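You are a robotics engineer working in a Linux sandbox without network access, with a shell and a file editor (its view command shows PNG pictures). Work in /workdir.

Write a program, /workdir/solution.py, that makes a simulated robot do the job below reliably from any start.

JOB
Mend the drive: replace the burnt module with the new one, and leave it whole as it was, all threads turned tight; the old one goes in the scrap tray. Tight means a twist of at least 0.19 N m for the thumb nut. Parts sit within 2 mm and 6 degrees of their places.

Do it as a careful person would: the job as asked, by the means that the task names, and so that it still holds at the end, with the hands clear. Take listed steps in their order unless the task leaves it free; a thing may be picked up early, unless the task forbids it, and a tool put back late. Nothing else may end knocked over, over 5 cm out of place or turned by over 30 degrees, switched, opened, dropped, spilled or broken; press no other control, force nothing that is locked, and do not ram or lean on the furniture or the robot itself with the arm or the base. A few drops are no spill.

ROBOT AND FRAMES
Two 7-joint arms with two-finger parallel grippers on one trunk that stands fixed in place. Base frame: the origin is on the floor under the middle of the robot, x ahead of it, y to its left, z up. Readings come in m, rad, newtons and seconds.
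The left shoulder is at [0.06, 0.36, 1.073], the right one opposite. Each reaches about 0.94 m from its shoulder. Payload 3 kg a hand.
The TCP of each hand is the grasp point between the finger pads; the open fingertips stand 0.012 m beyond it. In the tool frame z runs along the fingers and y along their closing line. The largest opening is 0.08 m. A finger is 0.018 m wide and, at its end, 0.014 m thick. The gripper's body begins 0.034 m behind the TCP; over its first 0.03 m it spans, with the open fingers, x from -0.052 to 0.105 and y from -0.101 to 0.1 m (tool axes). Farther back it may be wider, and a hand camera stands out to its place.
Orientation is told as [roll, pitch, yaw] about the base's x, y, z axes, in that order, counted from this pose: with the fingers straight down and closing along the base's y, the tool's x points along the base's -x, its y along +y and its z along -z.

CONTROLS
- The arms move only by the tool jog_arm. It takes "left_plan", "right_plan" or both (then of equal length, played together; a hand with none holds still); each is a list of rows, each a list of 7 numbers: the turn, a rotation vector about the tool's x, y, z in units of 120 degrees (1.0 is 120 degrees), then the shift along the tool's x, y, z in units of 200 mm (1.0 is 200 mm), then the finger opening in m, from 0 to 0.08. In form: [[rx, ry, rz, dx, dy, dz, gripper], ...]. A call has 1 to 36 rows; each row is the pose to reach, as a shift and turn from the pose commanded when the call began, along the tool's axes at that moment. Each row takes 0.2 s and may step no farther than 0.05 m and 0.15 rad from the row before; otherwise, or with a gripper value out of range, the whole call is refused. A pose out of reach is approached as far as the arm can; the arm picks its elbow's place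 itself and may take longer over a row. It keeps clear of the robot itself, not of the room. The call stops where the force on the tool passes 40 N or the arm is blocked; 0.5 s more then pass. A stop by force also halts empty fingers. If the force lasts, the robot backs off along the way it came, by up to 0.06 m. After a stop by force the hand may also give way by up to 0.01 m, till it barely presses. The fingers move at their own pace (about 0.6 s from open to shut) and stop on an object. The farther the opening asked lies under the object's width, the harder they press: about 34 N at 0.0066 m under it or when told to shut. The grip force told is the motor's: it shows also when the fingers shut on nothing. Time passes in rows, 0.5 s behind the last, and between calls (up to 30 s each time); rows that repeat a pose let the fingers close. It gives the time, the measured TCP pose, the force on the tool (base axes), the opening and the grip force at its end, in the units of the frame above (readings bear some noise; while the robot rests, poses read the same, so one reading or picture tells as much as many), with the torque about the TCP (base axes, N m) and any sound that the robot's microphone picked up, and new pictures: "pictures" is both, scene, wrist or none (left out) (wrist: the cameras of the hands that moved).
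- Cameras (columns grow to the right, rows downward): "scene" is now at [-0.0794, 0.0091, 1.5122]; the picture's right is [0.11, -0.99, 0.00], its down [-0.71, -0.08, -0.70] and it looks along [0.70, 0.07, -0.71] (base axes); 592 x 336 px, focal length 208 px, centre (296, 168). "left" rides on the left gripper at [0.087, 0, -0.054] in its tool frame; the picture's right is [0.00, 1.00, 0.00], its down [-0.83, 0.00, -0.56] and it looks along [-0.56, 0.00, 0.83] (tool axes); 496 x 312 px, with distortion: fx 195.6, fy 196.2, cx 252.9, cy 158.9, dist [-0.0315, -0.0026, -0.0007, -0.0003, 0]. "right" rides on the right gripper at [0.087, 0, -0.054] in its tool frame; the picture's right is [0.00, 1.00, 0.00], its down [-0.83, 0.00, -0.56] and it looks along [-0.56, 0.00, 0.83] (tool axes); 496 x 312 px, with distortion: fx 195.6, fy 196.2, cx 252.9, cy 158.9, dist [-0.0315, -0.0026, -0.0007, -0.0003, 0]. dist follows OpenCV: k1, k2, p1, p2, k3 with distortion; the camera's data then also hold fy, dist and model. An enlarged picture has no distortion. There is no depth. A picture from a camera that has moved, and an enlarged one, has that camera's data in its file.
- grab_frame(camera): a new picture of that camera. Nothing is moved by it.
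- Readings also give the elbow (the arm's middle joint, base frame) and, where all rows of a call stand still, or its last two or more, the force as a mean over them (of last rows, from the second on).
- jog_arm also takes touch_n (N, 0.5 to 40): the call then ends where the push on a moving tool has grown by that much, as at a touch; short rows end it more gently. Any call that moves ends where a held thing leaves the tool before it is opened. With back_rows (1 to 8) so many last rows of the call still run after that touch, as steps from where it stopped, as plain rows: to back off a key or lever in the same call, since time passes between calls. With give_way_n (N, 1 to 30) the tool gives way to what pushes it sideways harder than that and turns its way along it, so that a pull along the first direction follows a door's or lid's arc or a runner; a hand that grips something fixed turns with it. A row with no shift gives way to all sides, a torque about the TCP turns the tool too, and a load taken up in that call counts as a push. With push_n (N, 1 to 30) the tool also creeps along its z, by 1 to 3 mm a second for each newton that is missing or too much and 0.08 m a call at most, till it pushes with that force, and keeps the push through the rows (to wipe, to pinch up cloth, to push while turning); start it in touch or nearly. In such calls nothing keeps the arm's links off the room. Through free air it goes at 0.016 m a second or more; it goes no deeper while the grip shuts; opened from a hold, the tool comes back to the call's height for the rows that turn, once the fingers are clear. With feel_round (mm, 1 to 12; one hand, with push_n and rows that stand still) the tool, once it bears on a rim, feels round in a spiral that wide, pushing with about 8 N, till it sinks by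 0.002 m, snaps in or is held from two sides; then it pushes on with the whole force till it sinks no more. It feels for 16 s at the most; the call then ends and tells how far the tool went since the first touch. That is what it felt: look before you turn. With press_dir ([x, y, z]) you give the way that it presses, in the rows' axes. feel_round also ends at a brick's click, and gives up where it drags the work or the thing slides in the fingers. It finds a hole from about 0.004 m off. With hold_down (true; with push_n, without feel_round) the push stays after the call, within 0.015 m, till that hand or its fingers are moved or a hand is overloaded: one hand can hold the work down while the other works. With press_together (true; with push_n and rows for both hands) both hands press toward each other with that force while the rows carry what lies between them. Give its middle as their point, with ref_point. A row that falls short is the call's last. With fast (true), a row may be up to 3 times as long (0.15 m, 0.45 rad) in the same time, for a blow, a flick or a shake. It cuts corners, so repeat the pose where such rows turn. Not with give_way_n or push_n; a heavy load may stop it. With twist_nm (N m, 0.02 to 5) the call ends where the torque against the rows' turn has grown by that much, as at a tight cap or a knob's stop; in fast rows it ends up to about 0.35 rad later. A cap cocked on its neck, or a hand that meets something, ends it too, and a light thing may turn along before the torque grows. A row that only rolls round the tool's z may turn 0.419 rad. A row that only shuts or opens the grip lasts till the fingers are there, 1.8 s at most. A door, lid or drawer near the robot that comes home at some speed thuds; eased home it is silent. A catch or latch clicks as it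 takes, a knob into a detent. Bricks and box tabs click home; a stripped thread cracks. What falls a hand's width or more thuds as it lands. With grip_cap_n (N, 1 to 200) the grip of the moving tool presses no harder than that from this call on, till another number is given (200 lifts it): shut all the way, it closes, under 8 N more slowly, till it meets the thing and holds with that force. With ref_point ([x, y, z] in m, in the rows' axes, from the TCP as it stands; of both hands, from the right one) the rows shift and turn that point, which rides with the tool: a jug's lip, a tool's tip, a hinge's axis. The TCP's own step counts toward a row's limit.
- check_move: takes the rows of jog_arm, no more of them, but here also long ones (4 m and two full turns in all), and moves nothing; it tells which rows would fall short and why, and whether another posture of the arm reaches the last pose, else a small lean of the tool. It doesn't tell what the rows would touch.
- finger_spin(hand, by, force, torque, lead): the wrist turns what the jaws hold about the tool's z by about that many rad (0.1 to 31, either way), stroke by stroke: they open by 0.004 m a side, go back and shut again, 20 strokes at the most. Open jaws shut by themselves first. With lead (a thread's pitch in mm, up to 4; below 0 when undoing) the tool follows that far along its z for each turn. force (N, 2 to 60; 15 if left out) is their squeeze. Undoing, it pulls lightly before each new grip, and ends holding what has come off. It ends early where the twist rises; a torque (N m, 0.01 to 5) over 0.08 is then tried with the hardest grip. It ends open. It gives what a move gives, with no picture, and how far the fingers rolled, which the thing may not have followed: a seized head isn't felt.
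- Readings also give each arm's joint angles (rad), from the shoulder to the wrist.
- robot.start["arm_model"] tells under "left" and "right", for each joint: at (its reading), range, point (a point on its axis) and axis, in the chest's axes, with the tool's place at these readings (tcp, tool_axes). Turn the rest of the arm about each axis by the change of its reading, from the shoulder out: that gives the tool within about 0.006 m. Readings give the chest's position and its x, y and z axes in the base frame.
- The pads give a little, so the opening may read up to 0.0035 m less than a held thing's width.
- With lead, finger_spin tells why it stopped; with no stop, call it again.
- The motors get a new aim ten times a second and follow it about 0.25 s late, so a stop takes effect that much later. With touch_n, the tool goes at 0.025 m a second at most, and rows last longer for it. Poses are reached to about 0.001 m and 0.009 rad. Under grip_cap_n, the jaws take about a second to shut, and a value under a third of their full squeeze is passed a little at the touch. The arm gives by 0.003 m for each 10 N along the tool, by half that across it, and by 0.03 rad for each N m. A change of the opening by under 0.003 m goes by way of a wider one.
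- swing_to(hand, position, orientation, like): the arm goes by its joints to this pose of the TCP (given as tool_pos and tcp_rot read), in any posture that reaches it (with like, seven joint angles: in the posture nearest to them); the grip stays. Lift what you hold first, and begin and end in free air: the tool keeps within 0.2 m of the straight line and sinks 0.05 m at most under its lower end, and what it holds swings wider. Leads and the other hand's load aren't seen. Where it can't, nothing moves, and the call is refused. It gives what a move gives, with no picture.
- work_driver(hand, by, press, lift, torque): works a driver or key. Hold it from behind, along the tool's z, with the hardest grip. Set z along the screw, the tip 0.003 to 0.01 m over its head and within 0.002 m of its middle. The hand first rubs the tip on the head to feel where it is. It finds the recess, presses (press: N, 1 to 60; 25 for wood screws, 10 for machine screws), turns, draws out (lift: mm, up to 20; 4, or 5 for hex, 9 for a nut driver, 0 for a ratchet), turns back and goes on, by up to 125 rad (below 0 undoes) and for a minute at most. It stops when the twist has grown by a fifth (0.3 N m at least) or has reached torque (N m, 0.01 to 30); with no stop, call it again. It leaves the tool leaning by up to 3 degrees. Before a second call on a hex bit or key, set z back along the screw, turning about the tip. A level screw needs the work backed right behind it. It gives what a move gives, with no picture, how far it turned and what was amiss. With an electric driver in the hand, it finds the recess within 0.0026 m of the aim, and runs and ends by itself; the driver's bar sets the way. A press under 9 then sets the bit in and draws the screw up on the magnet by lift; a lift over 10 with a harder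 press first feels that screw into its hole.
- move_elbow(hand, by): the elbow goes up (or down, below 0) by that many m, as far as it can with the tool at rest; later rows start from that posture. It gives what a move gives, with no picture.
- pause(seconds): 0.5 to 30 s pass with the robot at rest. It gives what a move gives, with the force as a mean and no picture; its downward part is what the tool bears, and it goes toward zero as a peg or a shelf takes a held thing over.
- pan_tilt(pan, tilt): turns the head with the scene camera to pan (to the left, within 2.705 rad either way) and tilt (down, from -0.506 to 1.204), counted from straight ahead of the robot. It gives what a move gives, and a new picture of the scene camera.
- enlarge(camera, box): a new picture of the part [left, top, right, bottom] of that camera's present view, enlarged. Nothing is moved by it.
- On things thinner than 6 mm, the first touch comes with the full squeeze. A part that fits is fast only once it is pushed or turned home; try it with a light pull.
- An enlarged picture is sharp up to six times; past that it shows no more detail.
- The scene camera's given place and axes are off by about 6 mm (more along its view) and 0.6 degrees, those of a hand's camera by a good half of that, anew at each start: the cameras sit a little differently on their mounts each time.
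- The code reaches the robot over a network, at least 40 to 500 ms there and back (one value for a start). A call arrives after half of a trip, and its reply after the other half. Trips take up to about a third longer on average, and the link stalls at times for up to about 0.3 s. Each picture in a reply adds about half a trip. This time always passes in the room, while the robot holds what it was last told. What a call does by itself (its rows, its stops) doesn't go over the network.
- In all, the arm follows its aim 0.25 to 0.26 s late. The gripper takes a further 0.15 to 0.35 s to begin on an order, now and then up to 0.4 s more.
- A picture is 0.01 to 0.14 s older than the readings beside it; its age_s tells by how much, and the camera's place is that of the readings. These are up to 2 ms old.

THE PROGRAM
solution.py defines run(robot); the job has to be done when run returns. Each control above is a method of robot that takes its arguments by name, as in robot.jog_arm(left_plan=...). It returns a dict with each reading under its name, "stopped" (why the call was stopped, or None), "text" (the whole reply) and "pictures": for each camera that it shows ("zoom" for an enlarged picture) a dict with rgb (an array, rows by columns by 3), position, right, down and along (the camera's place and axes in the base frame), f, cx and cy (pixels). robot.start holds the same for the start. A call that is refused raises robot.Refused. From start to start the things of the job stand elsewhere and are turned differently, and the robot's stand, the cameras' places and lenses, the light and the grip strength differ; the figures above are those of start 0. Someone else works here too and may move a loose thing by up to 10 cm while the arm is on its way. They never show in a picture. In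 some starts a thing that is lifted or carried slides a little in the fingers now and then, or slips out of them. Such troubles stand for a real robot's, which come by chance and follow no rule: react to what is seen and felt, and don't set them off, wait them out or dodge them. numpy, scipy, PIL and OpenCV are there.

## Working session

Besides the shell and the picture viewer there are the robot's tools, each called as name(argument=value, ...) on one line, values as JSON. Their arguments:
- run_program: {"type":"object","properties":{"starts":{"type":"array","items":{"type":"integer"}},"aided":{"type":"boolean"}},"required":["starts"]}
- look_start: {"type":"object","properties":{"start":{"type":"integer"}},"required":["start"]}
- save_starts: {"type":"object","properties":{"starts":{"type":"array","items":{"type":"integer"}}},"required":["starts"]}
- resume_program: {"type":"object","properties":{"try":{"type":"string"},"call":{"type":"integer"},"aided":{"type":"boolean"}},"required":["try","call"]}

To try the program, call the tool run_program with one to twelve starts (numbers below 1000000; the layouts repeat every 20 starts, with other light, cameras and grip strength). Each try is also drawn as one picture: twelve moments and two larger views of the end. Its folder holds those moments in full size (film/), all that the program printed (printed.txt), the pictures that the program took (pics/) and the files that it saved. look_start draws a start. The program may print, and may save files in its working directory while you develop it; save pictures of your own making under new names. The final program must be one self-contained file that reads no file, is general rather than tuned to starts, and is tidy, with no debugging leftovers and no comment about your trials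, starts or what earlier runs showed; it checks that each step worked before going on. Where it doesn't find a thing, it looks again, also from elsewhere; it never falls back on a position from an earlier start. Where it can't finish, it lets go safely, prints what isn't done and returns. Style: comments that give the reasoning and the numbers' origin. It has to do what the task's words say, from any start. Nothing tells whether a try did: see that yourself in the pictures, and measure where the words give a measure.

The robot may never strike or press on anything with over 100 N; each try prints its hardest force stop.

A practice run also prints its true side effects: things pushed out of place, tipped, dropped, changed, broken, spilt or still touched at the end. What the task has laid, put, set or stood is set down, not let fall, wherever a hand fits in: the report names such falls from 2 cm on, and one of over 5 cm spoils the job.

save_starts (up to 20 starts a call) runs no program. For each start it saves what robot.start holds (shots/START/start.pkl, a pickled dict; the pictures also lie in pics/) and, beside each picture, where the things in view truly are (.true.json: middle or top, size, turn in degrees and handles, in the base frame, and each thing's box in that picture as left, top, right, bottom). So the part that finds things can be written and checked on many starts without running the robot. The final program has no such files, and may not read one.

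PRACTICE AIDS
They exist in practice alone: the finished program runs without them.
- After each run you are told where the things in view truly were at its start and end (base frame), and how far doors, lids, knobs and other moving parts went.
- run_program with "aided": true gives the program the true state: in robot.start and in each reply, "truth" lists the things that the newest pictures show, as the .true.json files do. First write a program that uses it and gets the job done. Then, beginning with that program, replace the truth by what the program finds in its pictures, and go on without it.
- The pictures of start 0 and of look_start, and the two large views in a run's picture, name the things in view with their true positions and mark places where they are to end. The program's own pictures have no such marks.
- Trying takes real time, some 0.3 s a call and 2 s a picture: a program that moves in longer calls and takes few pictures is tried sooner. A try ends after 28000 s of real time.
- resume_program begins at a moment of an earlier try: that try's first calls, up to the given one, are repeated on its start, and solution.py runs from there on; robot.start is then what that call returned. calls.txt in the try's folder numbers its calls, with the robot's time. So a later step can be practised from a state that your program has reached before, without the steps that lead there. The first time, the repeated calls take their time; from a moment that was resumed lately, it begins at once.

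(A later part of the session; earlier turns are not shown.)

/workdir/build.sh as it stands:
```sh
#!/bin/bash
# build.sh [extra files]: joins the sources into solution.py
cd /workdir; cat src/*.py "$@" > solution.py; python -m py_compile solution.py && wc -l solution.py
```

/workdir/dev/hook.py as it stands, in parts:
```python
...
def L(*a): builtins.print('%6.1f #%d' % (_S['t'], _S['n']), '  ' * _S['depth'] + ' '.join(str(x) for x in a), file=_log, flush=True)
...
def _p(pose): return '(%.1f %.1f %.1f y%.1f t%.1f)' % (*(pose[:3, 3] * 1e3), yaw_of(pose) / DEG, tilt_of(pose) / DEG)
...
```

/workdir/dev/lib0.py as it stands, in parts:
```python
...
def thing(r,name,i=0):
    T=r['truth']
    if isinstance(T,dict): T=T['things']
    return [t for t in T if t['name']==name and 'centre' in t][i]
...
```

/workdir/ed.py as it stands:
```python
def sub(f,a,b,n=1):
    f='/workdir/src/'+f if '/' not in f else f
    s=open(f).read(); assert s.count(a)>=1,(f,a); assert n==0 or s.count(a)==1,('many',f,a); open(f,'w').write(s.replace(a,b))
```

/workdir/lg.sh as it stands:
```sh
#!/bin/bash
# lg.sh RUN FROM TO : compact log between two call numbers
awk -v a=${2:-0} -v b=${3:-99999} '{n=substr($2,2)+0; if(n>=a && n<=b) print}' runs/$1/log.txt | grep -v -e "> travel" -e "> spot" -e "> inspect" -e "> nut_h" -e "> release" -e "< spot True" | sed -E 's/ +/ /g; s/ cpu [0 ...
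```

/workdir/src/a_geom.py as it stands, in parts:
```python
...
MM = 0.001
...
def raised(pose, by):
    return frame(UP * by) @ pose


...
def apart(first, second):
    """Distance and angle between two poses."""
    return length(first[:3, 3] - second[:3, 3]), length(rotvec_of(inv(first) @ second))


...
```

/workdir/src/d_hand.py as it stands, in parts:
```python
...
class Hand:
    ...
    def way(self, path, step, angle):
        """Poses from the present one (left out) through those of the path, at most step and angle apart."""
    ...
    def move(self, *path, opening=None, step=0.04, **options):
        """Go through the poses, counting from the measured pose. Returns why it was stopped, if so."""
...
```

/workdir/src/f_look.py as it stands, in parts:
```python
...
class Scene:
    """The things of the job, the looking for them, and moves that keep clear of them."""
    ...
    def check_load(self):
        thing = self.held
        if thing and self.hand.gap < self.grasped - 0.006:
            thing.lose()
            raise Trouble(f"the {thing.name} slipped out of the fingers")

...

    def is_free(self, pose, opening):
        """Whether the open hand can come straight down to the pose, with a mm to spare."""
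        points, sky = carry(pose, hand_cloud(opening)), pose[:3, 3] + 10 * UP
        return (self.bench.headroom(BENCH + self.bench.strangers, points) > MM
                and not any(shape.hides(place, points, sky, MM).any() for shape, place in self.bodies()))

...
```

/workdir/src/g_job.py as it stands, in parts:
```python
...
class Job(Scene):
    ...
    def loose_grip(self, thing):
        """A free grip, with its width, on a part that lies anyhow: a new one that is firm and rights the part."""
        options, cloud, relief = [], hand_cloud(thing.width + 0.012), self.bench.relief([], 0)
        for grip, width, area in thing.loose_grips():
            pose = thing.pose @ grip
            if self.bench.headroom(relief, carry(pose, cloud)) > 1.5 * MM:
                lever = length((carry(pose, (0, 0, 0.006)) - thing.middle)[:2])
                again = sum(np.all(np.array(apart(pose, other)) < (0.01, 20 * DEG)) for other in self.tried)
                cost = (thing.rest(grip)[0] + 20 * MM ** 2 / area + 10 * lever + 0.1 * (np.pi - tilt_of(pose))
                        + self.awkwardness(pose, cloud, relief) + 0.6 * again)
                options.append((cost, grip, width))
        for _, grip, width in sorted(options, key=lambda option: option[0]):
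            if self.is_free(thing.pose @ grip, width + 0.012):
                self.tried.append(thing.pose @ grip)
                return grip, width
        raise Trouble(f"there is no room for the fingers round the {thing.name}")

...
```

```bash
cd /workdir; cat > /tmp/e6.py <<'EOF'
from ed import sub
sub('f_look.py','''    def is_free(self, pose, opening):
        """Whether the open hand can come straight down to the pose, with a mm to spare."""''','''    def is_free(self, pose, opening, margin=MM):
        """Whether the open hand can come straight down to the pose, with that much to spare."""''')
sub('f_look.py','sky, MM).any()','sky, margin).any()')
sub('g_job.py','''        for _, grip, width in sorted(options, key=lambda option: option[0]):
            if self.is_free(thing.pose @ grip, width + 0.012):
                self.tried.append(thing.pose @ grip)
                return grip, width''','''        for margin in (2.5 * MM, MM, 0):
            for _, grip, width in sorted(options, key=lambda option: option[0]):
                if self.is_free(thing.pose @ grip, width + 0.012, margin):
                    self.tried.append(thing.pose @ grip)
                    return grip, width''')
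EOF
python /tmp/e6.py; cat > dev/inject.py <<'EOF'


# ---- practice only: let go of the load now and then
_DROP = {'burnt module': (0.3, 2), 'new module': (0.25, 2)}
_rng = None; _drops = {}
_go = Scene.go
def _go2(self, *path, **options):
    global _rng
    if _rng is None: _rng = np.random.default_rng(int(abs(self.lens['f']) * 1000) + 1)
    t = self.held
    if t and t.name in _DROP and _drops.get(t.name, 0) < _DROP[t.name][1] and apart(self.hand.pose, path[-1])[0] > 0.008 and _rng.random() < _DROP[t.name][0]:
        _drops[t.name] = _drops.get(t.name, 0) + 1
        poses = self.hand.way(path, 0.005, 0.05); k = _rng.integers(len(poses) // 3, len(poses))
        self.hand.move(*poses[k % 4:k + 1:4], step=0.03)
        L('INJECT drop', t.name, _p(t.pose)); self.hand.grip(self.hand.gap + 0.004); self.hand.move(raised(self.hand.pose, 0.012), step=0.004); self.hand.gap = 0.0
        self.check_load()
    return _go(self, *path, **options)
Scene.go = _go2
EOF
./build.sh dev/hook.py dev/inject.py
```

```text
1871 solution.py
```

run_program(starts=[3,5,6,19], aided=true)

```text
start 3: the program ran to its end; ended at 901 s after 491 calls; force stops 0; side effects: none; picture: runs/026_start3/film.png
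truly, at the start (base frame, m): motor drive middle [0.768, 0.138, 0.787], turned -129.0 degrees; new module middle [0.445, 0.008, 0.755], turned -60.0 degrees; drive heat sink middle [0.768, 0.138, 0.786], turned -129.0 degrees; drive fan middle [0.768, 0.138, 0.805], turned -129.0 degrees; finger guard middle [0.768, 0.138, 0.818], turned -129.0 degrees; thumb nut middle [0.791, 0.166, 0.83], turned -129.0 degrees; thumb nut middle [0.746, 0.11, 0.83], turned -129.0 degrees; scrap tray top [0.558, -0.093, 0.744], turned 166.0 degrees; scrap tray middle [0.558, -0.093, 0.752], turned 166.0 degrees; spares plate middle [0.445, 0.008, 0.744], turned -150.0 degrees; motor drive leaflet middle [0.798, -0.119, 0.873], turned -135.0 degrees
truly, at the end (base frame, m): motor drive middle [0.759, 0.138, 0.787], turned -140.0 degrees; new module middle [0.759, 0.138, 0.767], turned -140.0 degrees; drive heat sink middle [0.759, 0.138, 0.786], turned -140.0 degrees; drive fan middle [0.759, 0.138, 0.805], turned -140.0 degrees; finger guard middle [0.759, 0.138, 0.818], turned -140.0 degrees; thumb nut middle [0.786, 0.162, 0.83], turned -175.0 degrees; thumb nut middle [0.731, 0.115, 0.83], turned -35.0 degrees; burnt module middle [0.559, -0.094, 0.751], turned -149.0 degrees; scrap tray top [0.558, -0.093, 0.744], turned 166.0 degrees; spares plate middle [0.445, 0.008, 0.744], turned -150.0 degrees; placer nozzle middle [0.868, 0.371, 0.769], turned -135.0 degrees; mini reel middle [0.919, 0.285, 0.793], turned -135.0 degrees
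Trying again, as the burnt module slipped out of the fingers.
Trying again, as the burnt module slipped out of the fingers.
Trying again, as the new module slipped out of the fingers.
Trying again, as the new module slipped out of the fingers.
The drive is mended, both nuts are tight and the burnt module lies in the scrap tray.

start 5: the program ran to its end; ended at 410 s after 170 calls; force stops 0; side effects: wj module burnt is still touched; wj module burnt was dropped, not set down; picture: runs/026_start5/film.png
truly, at the start (base frame, m): motor drive middle [0.745, 0.137, 0.787], turned -90.0 degrees; new module middle [0.505, -0.022, 0.755], turned -41.0 degrees; drive heat sink middle [0.745, 0.137, 0.786], turned -90.0 degrees; drive fan middle [0.745, 0.137, 0.805], turned -90.0 degrees; finger guard middle [0.745, 0.137, 0.818], turned -90.0 degrees; thumb nut middle [0.745, 0.173, 0.83], turned -90.0 degrees; thumb nut middle [0.745, 0.101, 0.83], turned -90.0 degrees; scrap tray top [0.601, -0.12, 0.744], turned -135.0 degrees; scrap tray middle [0.601, -0.12, 0.752], turned -135.0 degrees; spares plate middle [0.505, -0.022, 0.744], turned -131.0 degrees; motor drive leaflet middle [0.874, -0.086, 0.873], turned -134.0 degrees
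truly, at the end (base frame, m): motor drive middle [0.743, 0.138, 0.787], turned -90.0 degrees; new module middle [0.505, -0.022, 0.755], turned -41.0 degrees; drive heat sink middle [0.7, -0.001, 0.752], turned -90.0 degrees; drive fan middle [0.8, 0.28, 0.747], turned -90.0 degrees; finger guard middle [0.619, 0.19, 0.745], turned -90.0 degrees; thumb nut middle [0.72, 0.269, 0.747], turned 180.0 degrees; thumb nut middle [0.631, 0.111, 0.747], turned 180.0 degrees; burnt module middle [0.596, -0.105, 0.923], turned 16.0 degrees; scrap tray top [0.601, -0.12, 0.744], turned -135.0 degrees; scrap tray middle [0.601, -0.12, 0.752], turned -135.0 degrees; spares plate middle [0.505, -0.022, 0.744], turned -131.0 degrees; motor drive leaflet middle [0.874, -0.086, 0.873], turned -134.0 degrees
Trying again, as the burnt module slipped out of the fingers.
CRASH self, *a, **k)
             ~^^^^^^^^^^^^^^^
  File "solution.py", line 1042, in seek
    fits = self.search(view, thing, LYING if is_part else LYING[:1])
  File "solution.py", line 1020, in search
    for place in self.likely_places(view, thing, thing.top_colours if len(tips) == 1 else thing.colours)]
                 ~~~~~~~~~~~~~~~~~~^^^^^^^^^^^^^^^^^^^^^^^^^^^^^^^^^^^^^^^^^^^^^^^^^^^^^^^^^^^^^^^^^^^^^
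  File "solution.py", line 985, in likely_places
    and (part.carrier or part).local is not None]
        ^^^^^^^^^^^^^^^^^^^^^^^^^^^^
AttributeError: 'Hand' object has no attribute 'local'

start 6: the program ran to its end; ended at 387 s after 168 calls; force stops 0; side effects: wj module burnt is still touched; wj module burnt was dropped, not set down; picture: runs/026_start6/film.png
truly, at the start (base frame, m): motor drive middle [0.667, 0.054, 0.787], turned -160.0 degrees; new module middle [0.523, -0.071, 0.755], turned -32.0 degrees; drive heat sink middle [0.667, 0.054, 0.786], turned -160.0 degrees; drive fan middle [0.667, 0.054, 0.805], turned -160.0 degrees; finger guard middle [0.667, 0.054, 0.818], turned -160.0 degrees; thumb nut middle [0.701, 0.066, 0.83], turned -160.0 degrees; thumb nut middle [0.633, 0.041, 0.83], turned -160.0 degrees; scrap tray top [0.601, -0.191, 0.744], turned -135.0 degrees; scrap tray middle [0.601, -0.191, 0.752], turned -135.0 degrees; spares plate middle [0.523, -0.071, 0.744], turned -122.0 degrees; motor drive leaflet middle [0.88, -0.172, 0.873], turned -137.0 degrees
truly, at the end (base frame, m): motor drive middle [0.665, 0.055, 0.787], turned -159.0 degrees; new module middle [0.523, -0.071, 0.755], turned -32.0 degrees; drive heat sink middle [0.62, 0.159, 0.752], turned -158.0 degrees; drive fan middle [0.52, 0.039, 0.747], turned -158.0 degrees; finger guard middle [0.719, 0.198, 0.745], turned -158.0 degrees; thumb nut middle [0.781, 0.129, 0.747], turned -25.0 degrees; thumb nut middle [0.659, -0.07, 0.747], turned 110.0 degrees; burnt module middle [0.594, -0.158, 0.93], turned -167.0 degrees; scrap tray top [0.601, -0.191, 0.744], turned -135.0 degrees; scrap tray middle [0.601, -0.191,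 0.752], turned -135.0 degrees; spares plate middle [0.523, -0.071, 0.744], turned -122.0 degrees; motor drive leaflet middle [0.88, -0.172, 0.873], turned -137.0 degrees
Trying again, as the burnt module slipped out of the fingers.
CRASH self, *a, **k)
             ~^^^^^^^^^^^^^^^
  File "solution.py", line 1042, in seek
    fits = self.search(view, thing, LYING if is_part else LYING[:1])
  File "solution.py", line 1020, in search
    for place in self.likely_places(view, thing, thing.top_colours if len(tips) == 1 else thing.colours)]
                 ~~~~~~~~~~~~~~~~~~^^^^^^^^^^^^^^^^^^^^^^^^^^^^^^^^^^^^^^^^^^^^^^^^^^^^^^^^^^^^^^^^^^^^^
  File "solution.py", line 985, in likely_places
    and (part.carrier or part).local is not None]
        ^^^^^^^^^^^^^^^^^^^^^^^^^^^^
AttributeError: 'Hand' object has no attribute 'local'

start 19: the program ran to its end; ended at 198 s after 84 calls; force stops 8, the hardest at 56 N; side effects: wj guard is still touched; wj drive nut0 is still touched; picture: runs/026_start19/film.png
truly, at the start (base frame, m): motor drive middle [0.774, 0.066, 0.787], turned -161.0 degrees; new module middle [0.467, -0.109, 0.755], turned -41.0 degrees; drive heat sink middle [0.774, 0.065, 0.786], turned -161.0 degrees; drive fan middle [0.774, 0.065, 0.805], turned -161.0 degrees; finger guard middle [0.774, 0.066, 0.818], turned -161.0 degrees; thumb nut middle [0.808, 0.077, 0.83], turned -161.0 degrees; thumb nut middle [0.74, 0.054, 0.83], turned -161.0 degrees; scrap tray top [0.701, -0.124, 0.744], turned 22.0 degrees; spares plate middle [0.467, -0.109, 0.744], turned -131.0 degrees; scrap tray middle [0.701, -0.124, 0.752], turned 22.0 degrees
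truly, at the end (base frame, m): motor drive middle [0.557, -0.076, 0.787], turned -148.0 degrees; new module middle [0.434, -0.135, 0.755], turned -41.0 degrees; drive heat sink middle [0.557, -0.076, 0.787], turned -148.0 degrees; drive fan middle [0.557, -0.076, 0.806], turned -148.0 degrees; finger guard middle [0.556, -0.076, 0.819], turned -148.0 degrees; thumb nut middle [0.587, -0.057, 0.831], turned -139.0 degrees; thumb nut middle [0.454, -0.06, 0.747], turned 8.0 degrees; scrap tray top [0.711, -0.169, 0.744], turned 51.0 degrees; scrap tray middle [0.711, -0.169, 0.752], turned 51.0 degrees; spares plate middle [0.432, -0.137, 0.744], turned -130.0 degrees; motor drive leaflet middle [0.909, -0.205, 0.873], turned -132.0 degrees; mini reel middle [0.989, 0.143, 0.793], turned -135.0 degrees
Trying again, as the arm was stopped: stopped in row 11 (left hand): the force on the tool passed its limit at 51 N (the readings are from after the stop); the commanded pose is now the measured one.
Trying again, as the arm was stopped: stopped in row 6 (left hand): the force on the tool passed its limit at 40 N (the readings are from after the stop); the commanded pose is now the measured one.
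Trying again, as the arm was stopped: stopped in row 5 (left hand): the force on the tool passed its limit at 54 N (the readings are from after the stop); the commanded pose is now the measured one.
Trying again, as the arm was stopped: stopped in row 17 (left hand): the force on the tool passed its limit at 56 N (the readings are from after the stop); the commanded pose is now the measured one.
Trying again, as the arm was stopped: stopped in row 5 (left hand): the force on the tool passed its limit at 51 N (the readings are from after the stop); the commanded pose is now the measured one.
Stopped, as the arm was stopped: stopped in row 2 (left hand): the force on the tool passed its limit at 40 N (the readings are from after the stop); the commanded pose is now the measured one. Not done: take the second nut off; lift the finger guard off; lift the fan off; lift the heat sink off; scrap the burnt module; fit the new module; fit the heat sink; fit the fan; fit the finger guard; screw the first nut on; screw the second nut on; tighten the second nut; tighten the first nut; slide the drive back; check the drive
Trying again, as the arm was stopped: stopped in row 6 (left hand): the force on the tool passed its limit at 44 N (the readings are from after the stop); the commanded pose is now the measured one.
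The hand can't be taken clear.
```

```bash
cd /workdir; ./lg.sh 026_start19 13 76 | cut -c1-170 | grep -v "match\|> lift" | tail -52
```

```text
76.2 #34 jog n1 rz-0.00 d [-0.5 -0.6 -0.7] g38.0 -> [723. 58.9 838.7] j7 -3.22 gap 37.7 F [-0.2, -0.7, 0.2] Tz 0.0 
76.2 #34 < straddle True (723.0 59.6 822.3 y-137.8 t0.0) ERR [0. 0.6 -0.2] y-21.8 tilt 0
77.5 #35 jog n1 rz0.00 d [0. 0. 0.] g20.5 -> [723.1 59. 838.6] j7 -3.21 gap 23.8 F [0.9, 0.6, 0.3] Tz -0.01 
80.7 #36 jog n13 rz-4.71 d [-0. -0. -0.7] g0.0 -> [722.5 59.1 839.5] j7 1.13 gap 23.4 F [-3.1, -4.6, -0.2] Tz -0.02 
85.1 #37 jog n13 rz4.71 d [0. 0. 0.] g35.0 -> [723.5 60.5 839.5] j7 -3.21 gap 35.2 F [-0.3, -0.3, 0.5] Tz 0.06 
88.5 #38 jog n13 rz-4.71 d [-0. -0. -0.7] g20.5 -> [723.5 60.3 840.] j7 1.11 gap 23.7 F [-0.4, 1.8, 0.4] Tz 0.02 
92.1 #39 jog n13 rz4.71 d [0. 0. 0.] g35.0 -> [724.1 59.6 838.8] j7 -3.22 gap 34.8 F [-0.3, -0.6, -0.3] Tz 0.05 
95.7 #40 jog n13 rz-4.71 d [-0. -0. -0.7] g20.5 -> [722.8 59.8 839.7] j7 1.12 gap 23.9 F [-2.9, -2.0, -3.2] Tz 0.0 
99.8 #41 jog n13 rz4.71 d [0. 0. 0.] g35.0 -> [722.9 59.8 840.2] j7 -3.22 gap 34.9 F [-0.4, 0.1, -0.5] Tz 0.02 
103.6 #42 jog n13 rz-4.71 d [-0. -0. -0.7] g20.5 -> [723.4 60.4 841.5] j7 1.11 gap 23.5 F [-4.9, -0.4, -1.0] Tz 0.04 
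107.2 #43 jog n13 rz4.71 d [0. 0. 0.] g35.0 -> [723.9 61.1 841.6] j7 -3.23 gap 34.9 F [0.6, -0.5, 0.6] Tz 0.01 
110.7 #44 jog n13 rz-4.71 d [-0. -0. -0.7] g20.5 -> [723.9 60.8 842.1] j7 1.12 gap 23.6 F [-3.4, -0.3, -2.1] Tz -0.04 
114.0 #45 jog n13 rz4.71 d [0. 0. 0.] g35.0 -> [724.8 59.6 843.5] j7 -3.23 gap 34.7 F [0.5, 0.3, -0.2] Tz 0.02 
117.7 #46 jog n13 rz-4.71 d [-0. -0. -0.7] g20.5 -> [722.5 59.4 843.7] j7 1.12 gap 23.9 F [-3.1, 1.1, 1.6] Tz 0.0 
121.7 #47 jog n13 rz4.71 d [0. 0. 0.] g35.0 -> [723.3 60.5 842.3] j7 -3.22 gap 34.9 F [0.0, 0.9, 0.2] Tz -0.01 
125.3 #48 jog n13 rz-4.71 d [-0. -0. -0.7] g20.5 -> [723.7 60.4 843.4] j7 1.11 gap 23.4 F [-5.5, 3.2, 1.0] Tz -0.01 
129.2 #49 jog n13 rz4.71 d [0. 0. 0.] g35.0 -> [723.4 60.4 843.7] j7 -3.23 gap 34.7 F [-0.8, 0.7, 0.1] Tz 0.05 
133.0 #50 jog n13 rz-4.71 d [-0. -0. -0.7] g20.5 -> [724. 60.2 844.5] j7 1.11 gap 23.7 F [-0.6, 0.7, -0.5] Tz 0.05 
136.6 #51 jog n13 rz4.71 d [0. 0. 0.] g35.0 -> [723.1 60.5 843.7] j7 -3.23 gap 34.6 F [0.9, 0.4, -0.4] Tz 0.01 
140.1 #52 jog n13 rz-4.71 d [-0. -0. -0.7] g20.5 -> [724.2 60.3 845.1] j7 1.10 gap 23.6 F [-0.3, -0.4, -0.1] Tz -0.03 
143.7 #53 jog n13 rz4.71 d [0. 0. 0.] g35.0 -> [724.3 60.4 845.1] j7 -3.24 gap 34.7 F [-0.1, 0.1, -0.8] Tz 0.01 
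147.3 #54 jog n13 rz-4.71 d [-0. -0. -0.7] g20.5 -> [723.9 60.2 845.6] j7 1.11 gap 23.9 F [-0.1, 0.8, -0.3] Tz -0.01 
149.1 #55 jog n6 rz0.00 d [0. -0. -5.] g20.5 {'touch_n': 3.5} -> [724. 61.2 850.9] j7 1.11 gap 23.9 F [-0.3, 0.1, 0.1] Tz 0.01 
150.3 #56 jog n1 rz0.00 d [0. 0. 0.] g0.0 -> [723.9 60.9 850.6] j7 1.11 gap 23.5 F [-0.5, 0.1, -0.6] Tz -0.03 
151.5 #57 jog n3 rz0.00 d [-0.1 0. -14.9] g0.0 -> [725.1 60.7 866.1] j7 1.11 gap 23.5 F [0.1, 0.6, -0.5] Tz 0.0 
151.5 #58 < held True first nut tool off grip [-0.7 0. 0.2] [0. -1.3 0.] ERR [-0.6 -1.2 1.3] y22.3 tilt 0
151.5 #58 > park
154.3 #59 jog n8 rz-0.00 d [90.3 41.5 92.5] g0.0 -> [629.8 30.5 771.2] j7 1.22 gap 23.5 F [-0.2, 0.1, 0.2] Tz 0.03 
154.3 #60 < held True first nut tool off grip [-0.6 0. 0.1] [0.1 -1.2 -0.] ERR [0.1 -1.2 0.5] y22.4 tilt 1
154.3 #60 > set_down
157.4 #61 jog n10 rz0.00 d [-0.4 -0.4 19.] g0.0 {'touch_n': 5} -> [629.9 30.4 756.8] j7 1.23 gap 23.5 F [1.1, -0.2, 1.0] Tz 0.0 TOUCH10ged by as muc 
158.7 #62 jog n1 rz0.00 d [0. 0. 0.] g34.5 -> [629.9 30.4 756.8] j7 1.23 gap 34.1 F [-0.1, 0.3, -0.4] Tz 0.01 
160.2 #63 jog n4 rz-0.00 d [-0.8 0. -30.] g34.5 -> [630. 31.1 786.2] j7 1.23 gap 34.1 F [0.3, 1.2, 0.0] Tz 0.02 
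160.2 #63 > unscrew second nut
160.2 #63 > straddle second nut
165.6 #64 jog n24 rz2.86 d [-114.5 -50.6 -81.3] g60.0 -> [747.5 68.5 869.5] j7 -1.55 gap 60.5 F [-0.3, -0.2, 0.5] Tz 0.02 
168.3 #65 jog n10 rz1.06 d [35.8 28.7 -10.] g60.0 -> [789.3 84.6 879.8] j7 -2.63 gap 60.5 F [-0.3, 0.0, 0.4] Tz 0.02 
168.3 #66 < nut_height None (791.4 83.4 823.0 y-138.4 t0.0) ERR [-0.6 -0.6 0.5] y-22.4 tilt 0
168.3 #66 < straddle False (791.4 83.4 823.0 y-138.4 t0.0) ERR [-0.6 -0.6 0.5] y-22.4 tilt 0
168.3 #66 > set_aside second nut
168.3 #66 > pick second nut
170.6 #67 jog n2 rz0.02 d [0.2 -0. -8.4] g80.0 -> [789.6 84.1 887.7] j7 -2.65 gap 80.1 F [0.0, -0.9, 0.0] Tz -0.02 
170.6 #68 > take second nut
173.3 #69 jog n2 rz-0.01 d [2.4 0.4 21.] g38.5 -> [792.1 84.1 866.6] j7 -2.65 gap 38.4 F [0.0, 0.2, -0.4] Tz -0.01 
174.1 #70 jog n1 rz0.00 d [-0.1 0.8 9.6] g38.5 -> [792. 83.1 857.] j7 -2.65 gap 38.4 F [-0.5, -0.3, 0.0] Tz 0.02 
175.8 #71 jog n5 rz0.00 d [-0.1 -0.2 18.] g38.5 {'touch_n': 10} -> [792.4 83.1 840.1] j7 -2.65 gap 38.4 F [-1.0, 0.7, 0.2] Tz 0.02 
176.6 #72 jog n1 rz0.00 d [-0.4 -0.2 1.1] g38.5 -> [792. 83.1 839.2] j7 -2.64 gap 38.4 F [0.5, 0.5, 0.1] Tz -0.03 
177.6 #73 jog n1 rz0.00 d [0. 0. 0.] g20.5 -> [792.2 83.6 839.2] j7 -2.64 gap 23.8 F [0.1, 0.8, 0.9] Tz -0.01 
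178.5 #74 jog n1 rz0.00 d [0. 0. 0.] g0.0 -> [792.2 83.6 839.2] j7 -2.64 gap 23.3 F [0.1, 0.0, 0.3] Tz -0.03 
180.1 #75 jog n5 rz0.00 d [0.1 -0.1 -26.3] g0.0 -> [792.4 81.7 864.6] j7 -2.65 gap 23.5 F [0.4, -1.1, -12.0] Tz 0.02 
180.1 #76 < held True second nut tool off grip [2.6 -0.1 -1.1] [-0.1 -11.6 0.] ERR [-1. -0.3 -1.] y21.0 tilt 13
180.1 #76 > park
```

```bash
cd /workdir; ./lg.sh 026_start5 138 170 | grep -v "jog\|File\|\^\|~" | cut -c1-150 | tail -42; grep -h "scrap_tray" runs/026_start6/log.txt | tail -4 | cut -c1-170
```

```text
339.8 #140 match m044_140_burnt_module 0.77 n138 e6.7 (682.8 138.6 777.7 y-90.0 t0.5) ERR [-0.2 0.6 -0.3] y0.0 tilt 0
339.8 #140 < held True burnt module tool off grip [-0.3 -0. -0.1] [-0.1 -0.7 0.] ERR [-0.2 0.6 -0.3] y0.0 tilt 0
344.0 #142 match m045_142_scrap_tray 0.42 n203 e3.1 (600.6 -119.5 740.0 y44.7 t0.0) ERR [-0.4 0.5 0.5] y-0.3 tilt 0
344.0 #142 < spot False (599.3 -117.5 740.0 y44.4 t0.0) ERR [-1.7 2.5 0.5] y-0.6 tilt 0
344.0 #142 > seek scrap tray
346.2 #143 INJECT drop burnt module (595.5 -108.1 860.4 y-151.5 t10.4)
349.6 #145 !! TROUBLE the burnt module slipped out of the fingers
349.6 #145 PRINT Trying again, as the burnt module slipped out of the fingers.
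349.6 #145 > recover
352.6 #147 > scrap burnt module
352.6 #147 > pick burnt module
352.6 #147 > seek burnt module
354.2 #149 match m046_149_scrap_tray 0.53 n285 e5.6 (601.9 -119.3 740.0 y44.8 t0.0) ERR [0.9 0.7 0.5] y-0.2 tilt 0
354.2 #149 match m047_149_burnt_module 0.63 n161 e5.5 (597.0 -110.3 744.0 y29.7 t0.0) ERR [0. 0.7 0.] y-0.3 tilt 0
354.2 #149 match m048_149_burnt_module 0.25 n157 e0.6 (697.5 39.4 759.8 y-176.2 t90.0) ERR [93.5 150. 8.8] y-26.2 tilt 0
354.2 #149 match m049_149_burnt_module 0.26 n120 e0.6 (709.0 72.4 773.2 y-0.6 t90.0) ERR [111.9 176.4 22.2] y-30.6 tilt 0
354.2 #149 match m050_149_burnt_module 0.63 n159 e5.4 (597.0 -110.3 744.0 y29.9 t0.0) ERR [0. 0.7 0.] y-0.1 tilt 0
354.2 #149 match m051_149_burnt_module 0.00 n79 e-1.8 (613.2 -73.4 763.8 y45.5 t90.0) ERR [21.1 42.6 12.8] y15.5 tilt 0
354.2 #150 match m052_150_burnt_module 0.65 n216 e6.6 (596.7 -109.8 745.3 y-149.7 t0.7) ERR [-0.3 1.1 1.3] y0.3 tilt 0
354.2 #150 match m053_150_burnt_module 0.64 n213 e6.4 (596.9 -110.5 744.0 y30.3 t0.0) ERR [-0.1 0.5 0.] y0.3 tilt 0
354.2 #150 match m054_150_burnt_module 0.64 n212 e6.4 (596.9 -110.5 744.0 y29.9 t0.0) ERR [-0.1 0.5 0.] y-0.1 tilt 0
354.2 #150 match m055_150_burnt_module 0.40 n166 e2.6 (661.0 -130.1 759.9 y-134.3 t90.0) ERR [59. -14.2 8.9] y15.7 tilt 0
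354.2 #150 match m056_150_burnt_module 0.35 n126 e1.7 (696.8 -37.3 755.9 y-175.3 t90.0) ERR [99.3 80.7 4.9] y-25.3 tilt 0
354.2 #150 > confirm burnt module
377.5 #156 match m057_156_burnt_module 0.74 n608 e13.2 (596.6 -110.8 744.1 y30.4 t0.4) ERR [-0.3 0.2 0.1] y0.4 tilt 0
377.5 #156 < confirm True (596.6 -110.8 744.1 y-149.6 t0.4) ERR [-0.3 0.2 0.1] y0.4 tilt 0
377.5 #156 > take burnt module
395.5 #163 > lift
397.2 #165 match m058_165_burnt_module 0.77 n158 e7.1 (596.8 -111.3 761.7 y-149.5 t0.5) ERR [-0.2 -0.2 0.7] y0.5 tilt 0
397.2 #165 < held True burnt module tool off grip [-0.4 0. 0.1] [-0.2 -0.8 0.1] ERR [-0.2 -0.2 0.7] y0.5 tilt 0
406.3 #168 match m059_168_scrap_tray 0.36 n210 e2.4 (601.2 -120.1 740.0 y46.4 t0.0) ERR [0.2 -0.1 0.5] y1.4 tilt 0
406.3 #168 < spot False (601.9 -119.3 740.0 y44.8 t0.0) ERR [0.9 0.7 0.5] y-0.2 tilt 0
406.3 #168 > seek scrap tray
409.2 #170 Traceback (most recent call last):
  40.7 #12     match m024_12_scrap_tray 0.63 n186 e5.9 (600.3 -189.5 740.0 y44.9 t0.0) ERR [-0.7  1.5  0.5] y-0.1 tilt 0 cpu 0.2
 329.9 #143     match m048_143_scrap_tray 0.40 n197 e2.9 (601.5 -190.5 740.0 y45.0 t0.0) ERR [0.5 0.5 0.5] y0.0 tilt 0 cpu 0.2
 339.1 #150         match m049_150_scrap_tray 0.53 n294 e5.7 (601.9 -190.4 740.0 y44.6 t0.0) ERR [0.9 0.6 0.5] y-0.4 tilt 0 cpu 0.2
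 384.2 #166     match m063_166_scrap_tray 0.41 n168 e2.7 (601.3 -190.6 740.0 y44.9 t0.0) ERR [0.3 0.4 0.5] y-0.1 tilt 0 cpu 0.2
```

```bash
cd /workdir; wc -l src/*.py; cat src/a_geom.py src/b_shapes.py
```

```text
   87 src/a_geom.py
  219 src/b_shapes.py
  230 src/c_eye.py
  112 src/d_hand.py
  175 src/e_bench.py
  332 src/f_look.py
  598 src/g_job.py
 1753 total
"""Mend the motor drive with the left arm.

Order of work: both thumb nuts off, guard, fan and heat sink lifted from the studs and set aside,
the burnt module into the scrap tray, the new one into the socket, the stack back on, both nuts tight.

Everything is found by fitting the things' edges to pictures of the hand's camera. That camera is first
calibrated on the drive, since it sits some mm off its told place and the holes leave only 0.5 mm.
"""
from collections import namedtuple
from functools import lru_cache

import cv2
import numpy as np
from scipy.spatial.transform import Rotation

MM = 0.001
DEG = np.pi / 180
UP = np.array([0.0, 0.0, 1.0])
BENCH = 0.740  # height of the mat, as the fingertips touch it


# ---------------------------------------------------------------- frames (4 x 4 matrices)

def frame(position=(0, 0, 0), axes=None):
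    pose = np.eye(4)
    pose[:3, 3] = position
    if axes is not None:
        pose[:3, :3] = axes
    return pose


def turn(rotvec):
    return frame(axes=Rotation.from_rotvec(rotvec).as_matrix())


def standing(position, yaw):
    return frame(position) @ turn(UP * yaw)


def raised(pose, by):
    return frame(UP * by) @ pose


def carry(pose, points):
    return np.asarray(points) @ pose[:3, :3].T + pose[:3, 3]


def inv(pose):
    return frame(-pose[:3, :3].T @ pose[:3, 3], pose[:3, :3].T)


def rotvec_of(pose):
    return Rotation.from_matrix(pose[:3, :3]).as_rotvec()


def yaw_of(pose):
    """The heading, taken from the y axis so that it also holds for a leaning tool."""
    return np.arctan2(-pose[0, 1], pose[1, 1])


def tilt_of(pose):
    return np.arccos(np.clip(pose[2, 2], -1, 1))


def wrap(angle, period=2 * np.pi):
    return (angle + period / 2) % period - period / 2


def length(vectors):
    return np.linalg.norm(vectors, axis=-1)


def apart(first, second):
    """Distance and angle between two poses."""
    return length(first[:3, 3] - second[:3, 3]), length(rotvec_of(inv(first) @ second))


def grid(xs, ys, zs):
    return np.stack(np.meshgrid(xs, ys, zs, indexing="ij"), -1).reshape(-1, 3)


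def spread(reach, step):
    """Even steps from -reach to reach, with zero among them."""
    count = int(round(reach / step))
    return np.arange(-count, count + 1) * step


# ---------------------------------------------------------------- shapes

class Shape:
    """A rigid thing as blocks and posts, with the edges that a camera sees on it.

    It is described in mm from the middle of its foot, and kept in m.
    """

    def __init__(self, step=1.5):
        self.step = step  # spacing of the points along an edge
        self.solids = np.zeros((0, 7))  # middle, half size, 1 for a post
        self.points = np.zeros((0, 3))
        self.tangents = np.zeros((0, 3))

    def edge(self, points, tangents):
        self.points = np.vstack([self.points, points * MM])
        self.tangents = np.vstack([self.tangents, np.broadcast_to(tangents, points.shape)])

    def line(self, start, end):
        start, run = np.array(start, float), np.subtract(end, start)
        count = int(length(run) / self.step)
        if count > 1:  # the corners are left out, as they are rounded
            self.edge(start + np.outer(np.arange(1, count) / count, run), run / length(run))

    def rect(self, x, y, z, dx, dy):
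        for side in (-0.5, 0.5):
            self.line((x - dx / 2, y + side * dy, z), (x + dx / 2, y + side * dy, z))
            self.line((x + side * dx, y - dy / 2, z), (x + side * dx, y + dy / 2, z))

    def ring(self, x, y, z, diameter):
        angle = np.linspace(0, 2 * np.pi, max(12, int(np.pi * diameter / self.step)), False)
        out = np.stack([np.cos(angle), np.sin(angle), 0 * angle], 1)
        self.edge((x, y, z) + out * diameter / 2, np.cross(UP, out))

    def solid(self, x, y, low, high, dx, dy, is_post=0):
        row = np.array([x, y, (low + high) / 2, dx / 2, dy / 2, (high - low) / 2]) * MM
        self.solids = np.vstack([self.solids, [*row, is_post]])

    def block(self, x, y, low, high, dx, dy, rounding=0.0):
        self.solid(x, y, low, high, dx, dy)
        self.rect(x, y, low + rounding, dx, dy)
        self.rect(x, y, high, dx, dy)
        for cx, cy, _ in grid([x - dx / 2, x + dx / 2], [y - dy / 2, y + dy / 2], [0]):
            self.line((cx, cy, low), (cx, cy, high))

    def post(self, x, y, low, high, diameter):
        self.solid(x, y, low, high, diameter, diameter, 1)
        self.ring(x, y, low, diameter)
        self.ring(x, y, high, diameter)

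    def walls(self, low, high, dx, dy, thickness):
        for side in (-0.5, 0.5):
            self.solid(side * (dx - thickness), 0, low, high, thickness, dy)
            self.solid(0, side * (dy - thickness), low, high, dx, thickness)

    def hulls(self, pose):
        """For each solid, points in the base frame that enclose it."""
        angle = np.arange(12) * np.pi / 6
        circles = np.vstack([np.stack([np.cos(angle), np.sin(angle), 0 * angle + z], 1) for z in (-1, 1)])
        cube = grid([-1, 1], [-1, 1], [-1, 1])
        return [carry(pose, solid[:3] + solid[3:6] * (circles if solid[6] else cube)) for solid in self.solids]

    def outline(self, pose, eye):
        """Edge points and their directions in the base frame, with the posts' sides as seen from eye."""
        points, tangents = [self.points], [self.tangents]
        local_eye = carry(inv(pose), eye)
        for x, y, z, radius, _, half, _ in self.solids[self.solids[:, 6] > 0]:
            towards = local_eye[:2] - (x, y)
            aside = np.arccos(min(1.0, radius / length(towards)))
            heights = z + spread(half, self.step * MM)[1:-1]
            for angle in np.arctan2(towards[1], towards[0]) + np.array([-aside, aside]):
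                points.append(grid([x + radius * np.cos(angle)], [y + radius * np.sin(angle)], heights))
                tangents.append(np.tile(UP, (len(heights), 1)))
        return carry(pose, np.vstack(points)), np.vstack(tangents) @ pose[:3, :3].T

    def lowest(self, pose):
        return min(hull[:, 2].min() for hull in self.hulls(pose))

    def highest(self, pose):
        return max(hull[:, 2].max() for hull in self.hulls(pose))

    def hides(self, pose, points, eye, margin=-0.3 * MM):
        """Which of the points the thing hides from eye. It is taken a little smaller, lest it hide its own edges."""
        start = carry(inv(pose), points)[:, None]
        run = carry(inv(pose), eye) - start
        run = np.where(np.abs(run) < 1e-9, 1e-9, run)
        start = start - self.solids[:, :3]
        half = self.solids[:, 3:6] + margin
        first, second = (-half - start) / run, (half - start) / run
        enter, leave = np.minimum(first, second).max(-1), np.maximum(first, second).min(-1)
        square = (run[..., :2] ** 2).sum(-1)
        middle = -(start[..., :2] * run[..., :2]).sum(-1) / square
        chord = middle ** 2 - ((start[..., :2] ** 2).sum(-1) - half[:, 0] ** 2) / square
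        chord = np.where(self.solids[:, 6] > 0, np.sign(chord) * np.sqrt(np.abs(chord)), np.inf)
        enter, leave = np.maximum(enter, middle - chord), np.minimum(leave, middle + chord)
        return (np.minimum(leave, 1) > np.maximum(enter, 0)).any(1)


# All sizes below were measured in close pictures of the parts, from several sides.
STUD_X = 36  # the two studs stand this far from the drive's middle
STUD_TOP = 93.5
BOARD_TOP = 20


def drive_shape():
    shape = Shape(2.5)
    shape.block(0, 0, 0, 17.3, 150, 110)
    shape.solid(0, 0, 17, BOARD_TOP, 142, 102)
    shape.rect(0, 0, BOARD_TOP, 142, 102)
    shape.step = 1.5
    for side in (-1, 1):
        shape.post(STUD_X * side, 0, BOARD_TOP, STUD_TOP - 0.7, 6)  # the tip is chamfered
        shape.post(61, 34.2 * side, BOARD_TOP, 37.1, 13.7)  # capacitor
        shape.ring(61, 34.2 * side, 37.1, 9.9)
    shape.walls(BOARD_TOP, 23.8, 47.3, 39.3, 2)  # socket
    for z in (BOARD_TOP, 23.8):
        shape.rect(0, 0, z, 47.3, 39.3)
        shape.rect(0, 0, z, 43.3, 35.3)
    shape.block(-63.3, 24.8, BOARD_TOP, 32.2, 11.7, 40.5)  # terminal block
    for screw in (-1.5, -0.5, 0.5, 1.5):
        shape.ring(-63.3, 24.8 + screw * 10.1, 32.2, 4.6)
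    return shape


def module_shape():
    shape = Shape()
    shape.block(0, 0, 0, 12.4, 39.5, 31.7, 0.3)  # 40 x 32, less its rounded edges
    shape.block(0, 0, 12.4, 14, 34, 26)
    return shape


def layer_shape(height, dx=50, dy=50):
    """A square layer of the stack with its two lugs."""
    shape = Shape()
    shape.block(0, 0, 0, height, dx, dy)
    for side in (-1, 1):
        shape.post(STUD_X * side, 0, 0, height, 16)
        shape.solid(27 * side, 0, 0, height, 8, 12)
        for z in (0, height):
            shape.ring(STUD_X * side, 0, z, 6.7)
    return shape


def sink_shape():
    shape = layer_shape(24, dx=51)
    shape.step = 4
    for fin in range(-4, 5):
        for side in (-0.5, 0.5):
            shape.line((5 * fin + side, -25, 24), (5 * fin + side, 25, 24))
    return shape


def fan_shape():
    shape = layer_shape(15)
    for z in (0, 15):
        shape.ring(0, 0, z, 47.1)
    shape.ring(0, 0, 14.8, 19.2)
    return shape


def guard_shape():
    shape = layer_shape(10, 50.3, 50.3)
    for z in (0, 10):
        shape.rect(0, 0, z, 44, 44)
    shape.step = 4
    for bar in range(-3, 4):
        for side in (-1.05, 1.05):
            shape.line((-22, 6 * bar + side, 10), (22, 6 * bar + side, 10))
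    return shape


def nut_shape():
    shape = Shape()
    shape.post(0, 0, 5.4, 15, 25.8)
    shape.post(0, 0, 0, 5.4, 13)
    for z in (0, 15):
        shape.ring(0, 0, z, 6.4)
    return shape


def tray_shape():
    shape = Shape(3)
    shape.solid(0, 0, 0, 4, 110, 90)
    shape.walls(0, 24.5, 109.4, 89.4, 3)
    shape.rect(0, 0, 0.5, 109.4, 89.4)
    shape.rect(0, 0, 24.5, 109.4, 89.4)
    shape.rect(0, 0, 24.5, 103.4, 83.4)
    return shape


def plate_shape():
    shape = Shape(2.5)
    shape.block(0, 0, 0, 8, 69.5, 59.5, 0.5)
    return shape


def fingers_shape(gap):
    """The fingers and their links in the tool's frame, as they hide things from the camera."""
    shape = Shape()
    for side in (-1, 1):
        shape.solid(0, side * (gap / MM / 2 + 7.5), -8, 12.5, 18, 14)
        shape.solid(0, side * (gap / MM / 2 + 19), -36, -6, 22, 24)
    return shape


@lru_cache(maxsize=16)
def hand_cloud(gap):
    """Points on the underside of the whole hand, in the tool's frame."""
    inner = gap / MM / 2
    fingers = grid(spread(9, 3), inner + np.linspace(0, 14, 6), [12, 4, -4, -12])
    links = np.vstack([grid(spread(9, 3), [inner + 14 + out], [-out]) for out in range(2, 34, 3)])
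    body = grid(spread(20, 4), np.arange(0, 102, 4), [-34.5])
    back_box = grid(np.arange(-52, -20, 4), np.arange(0, 17, 4), [-45])
    camera = grid(np.arange(21, 106, 4), np.arange(0, 25, 4), [-49])
    wrist = grid(spread(56, 8), np.arange(0, 57, 8), [-110, -180, -250])
    half = np.vstack([fingers, links, body, back_box, camera, wrist]) * MM
    return np.vstack([half, half * (1, -1, 1)])
```

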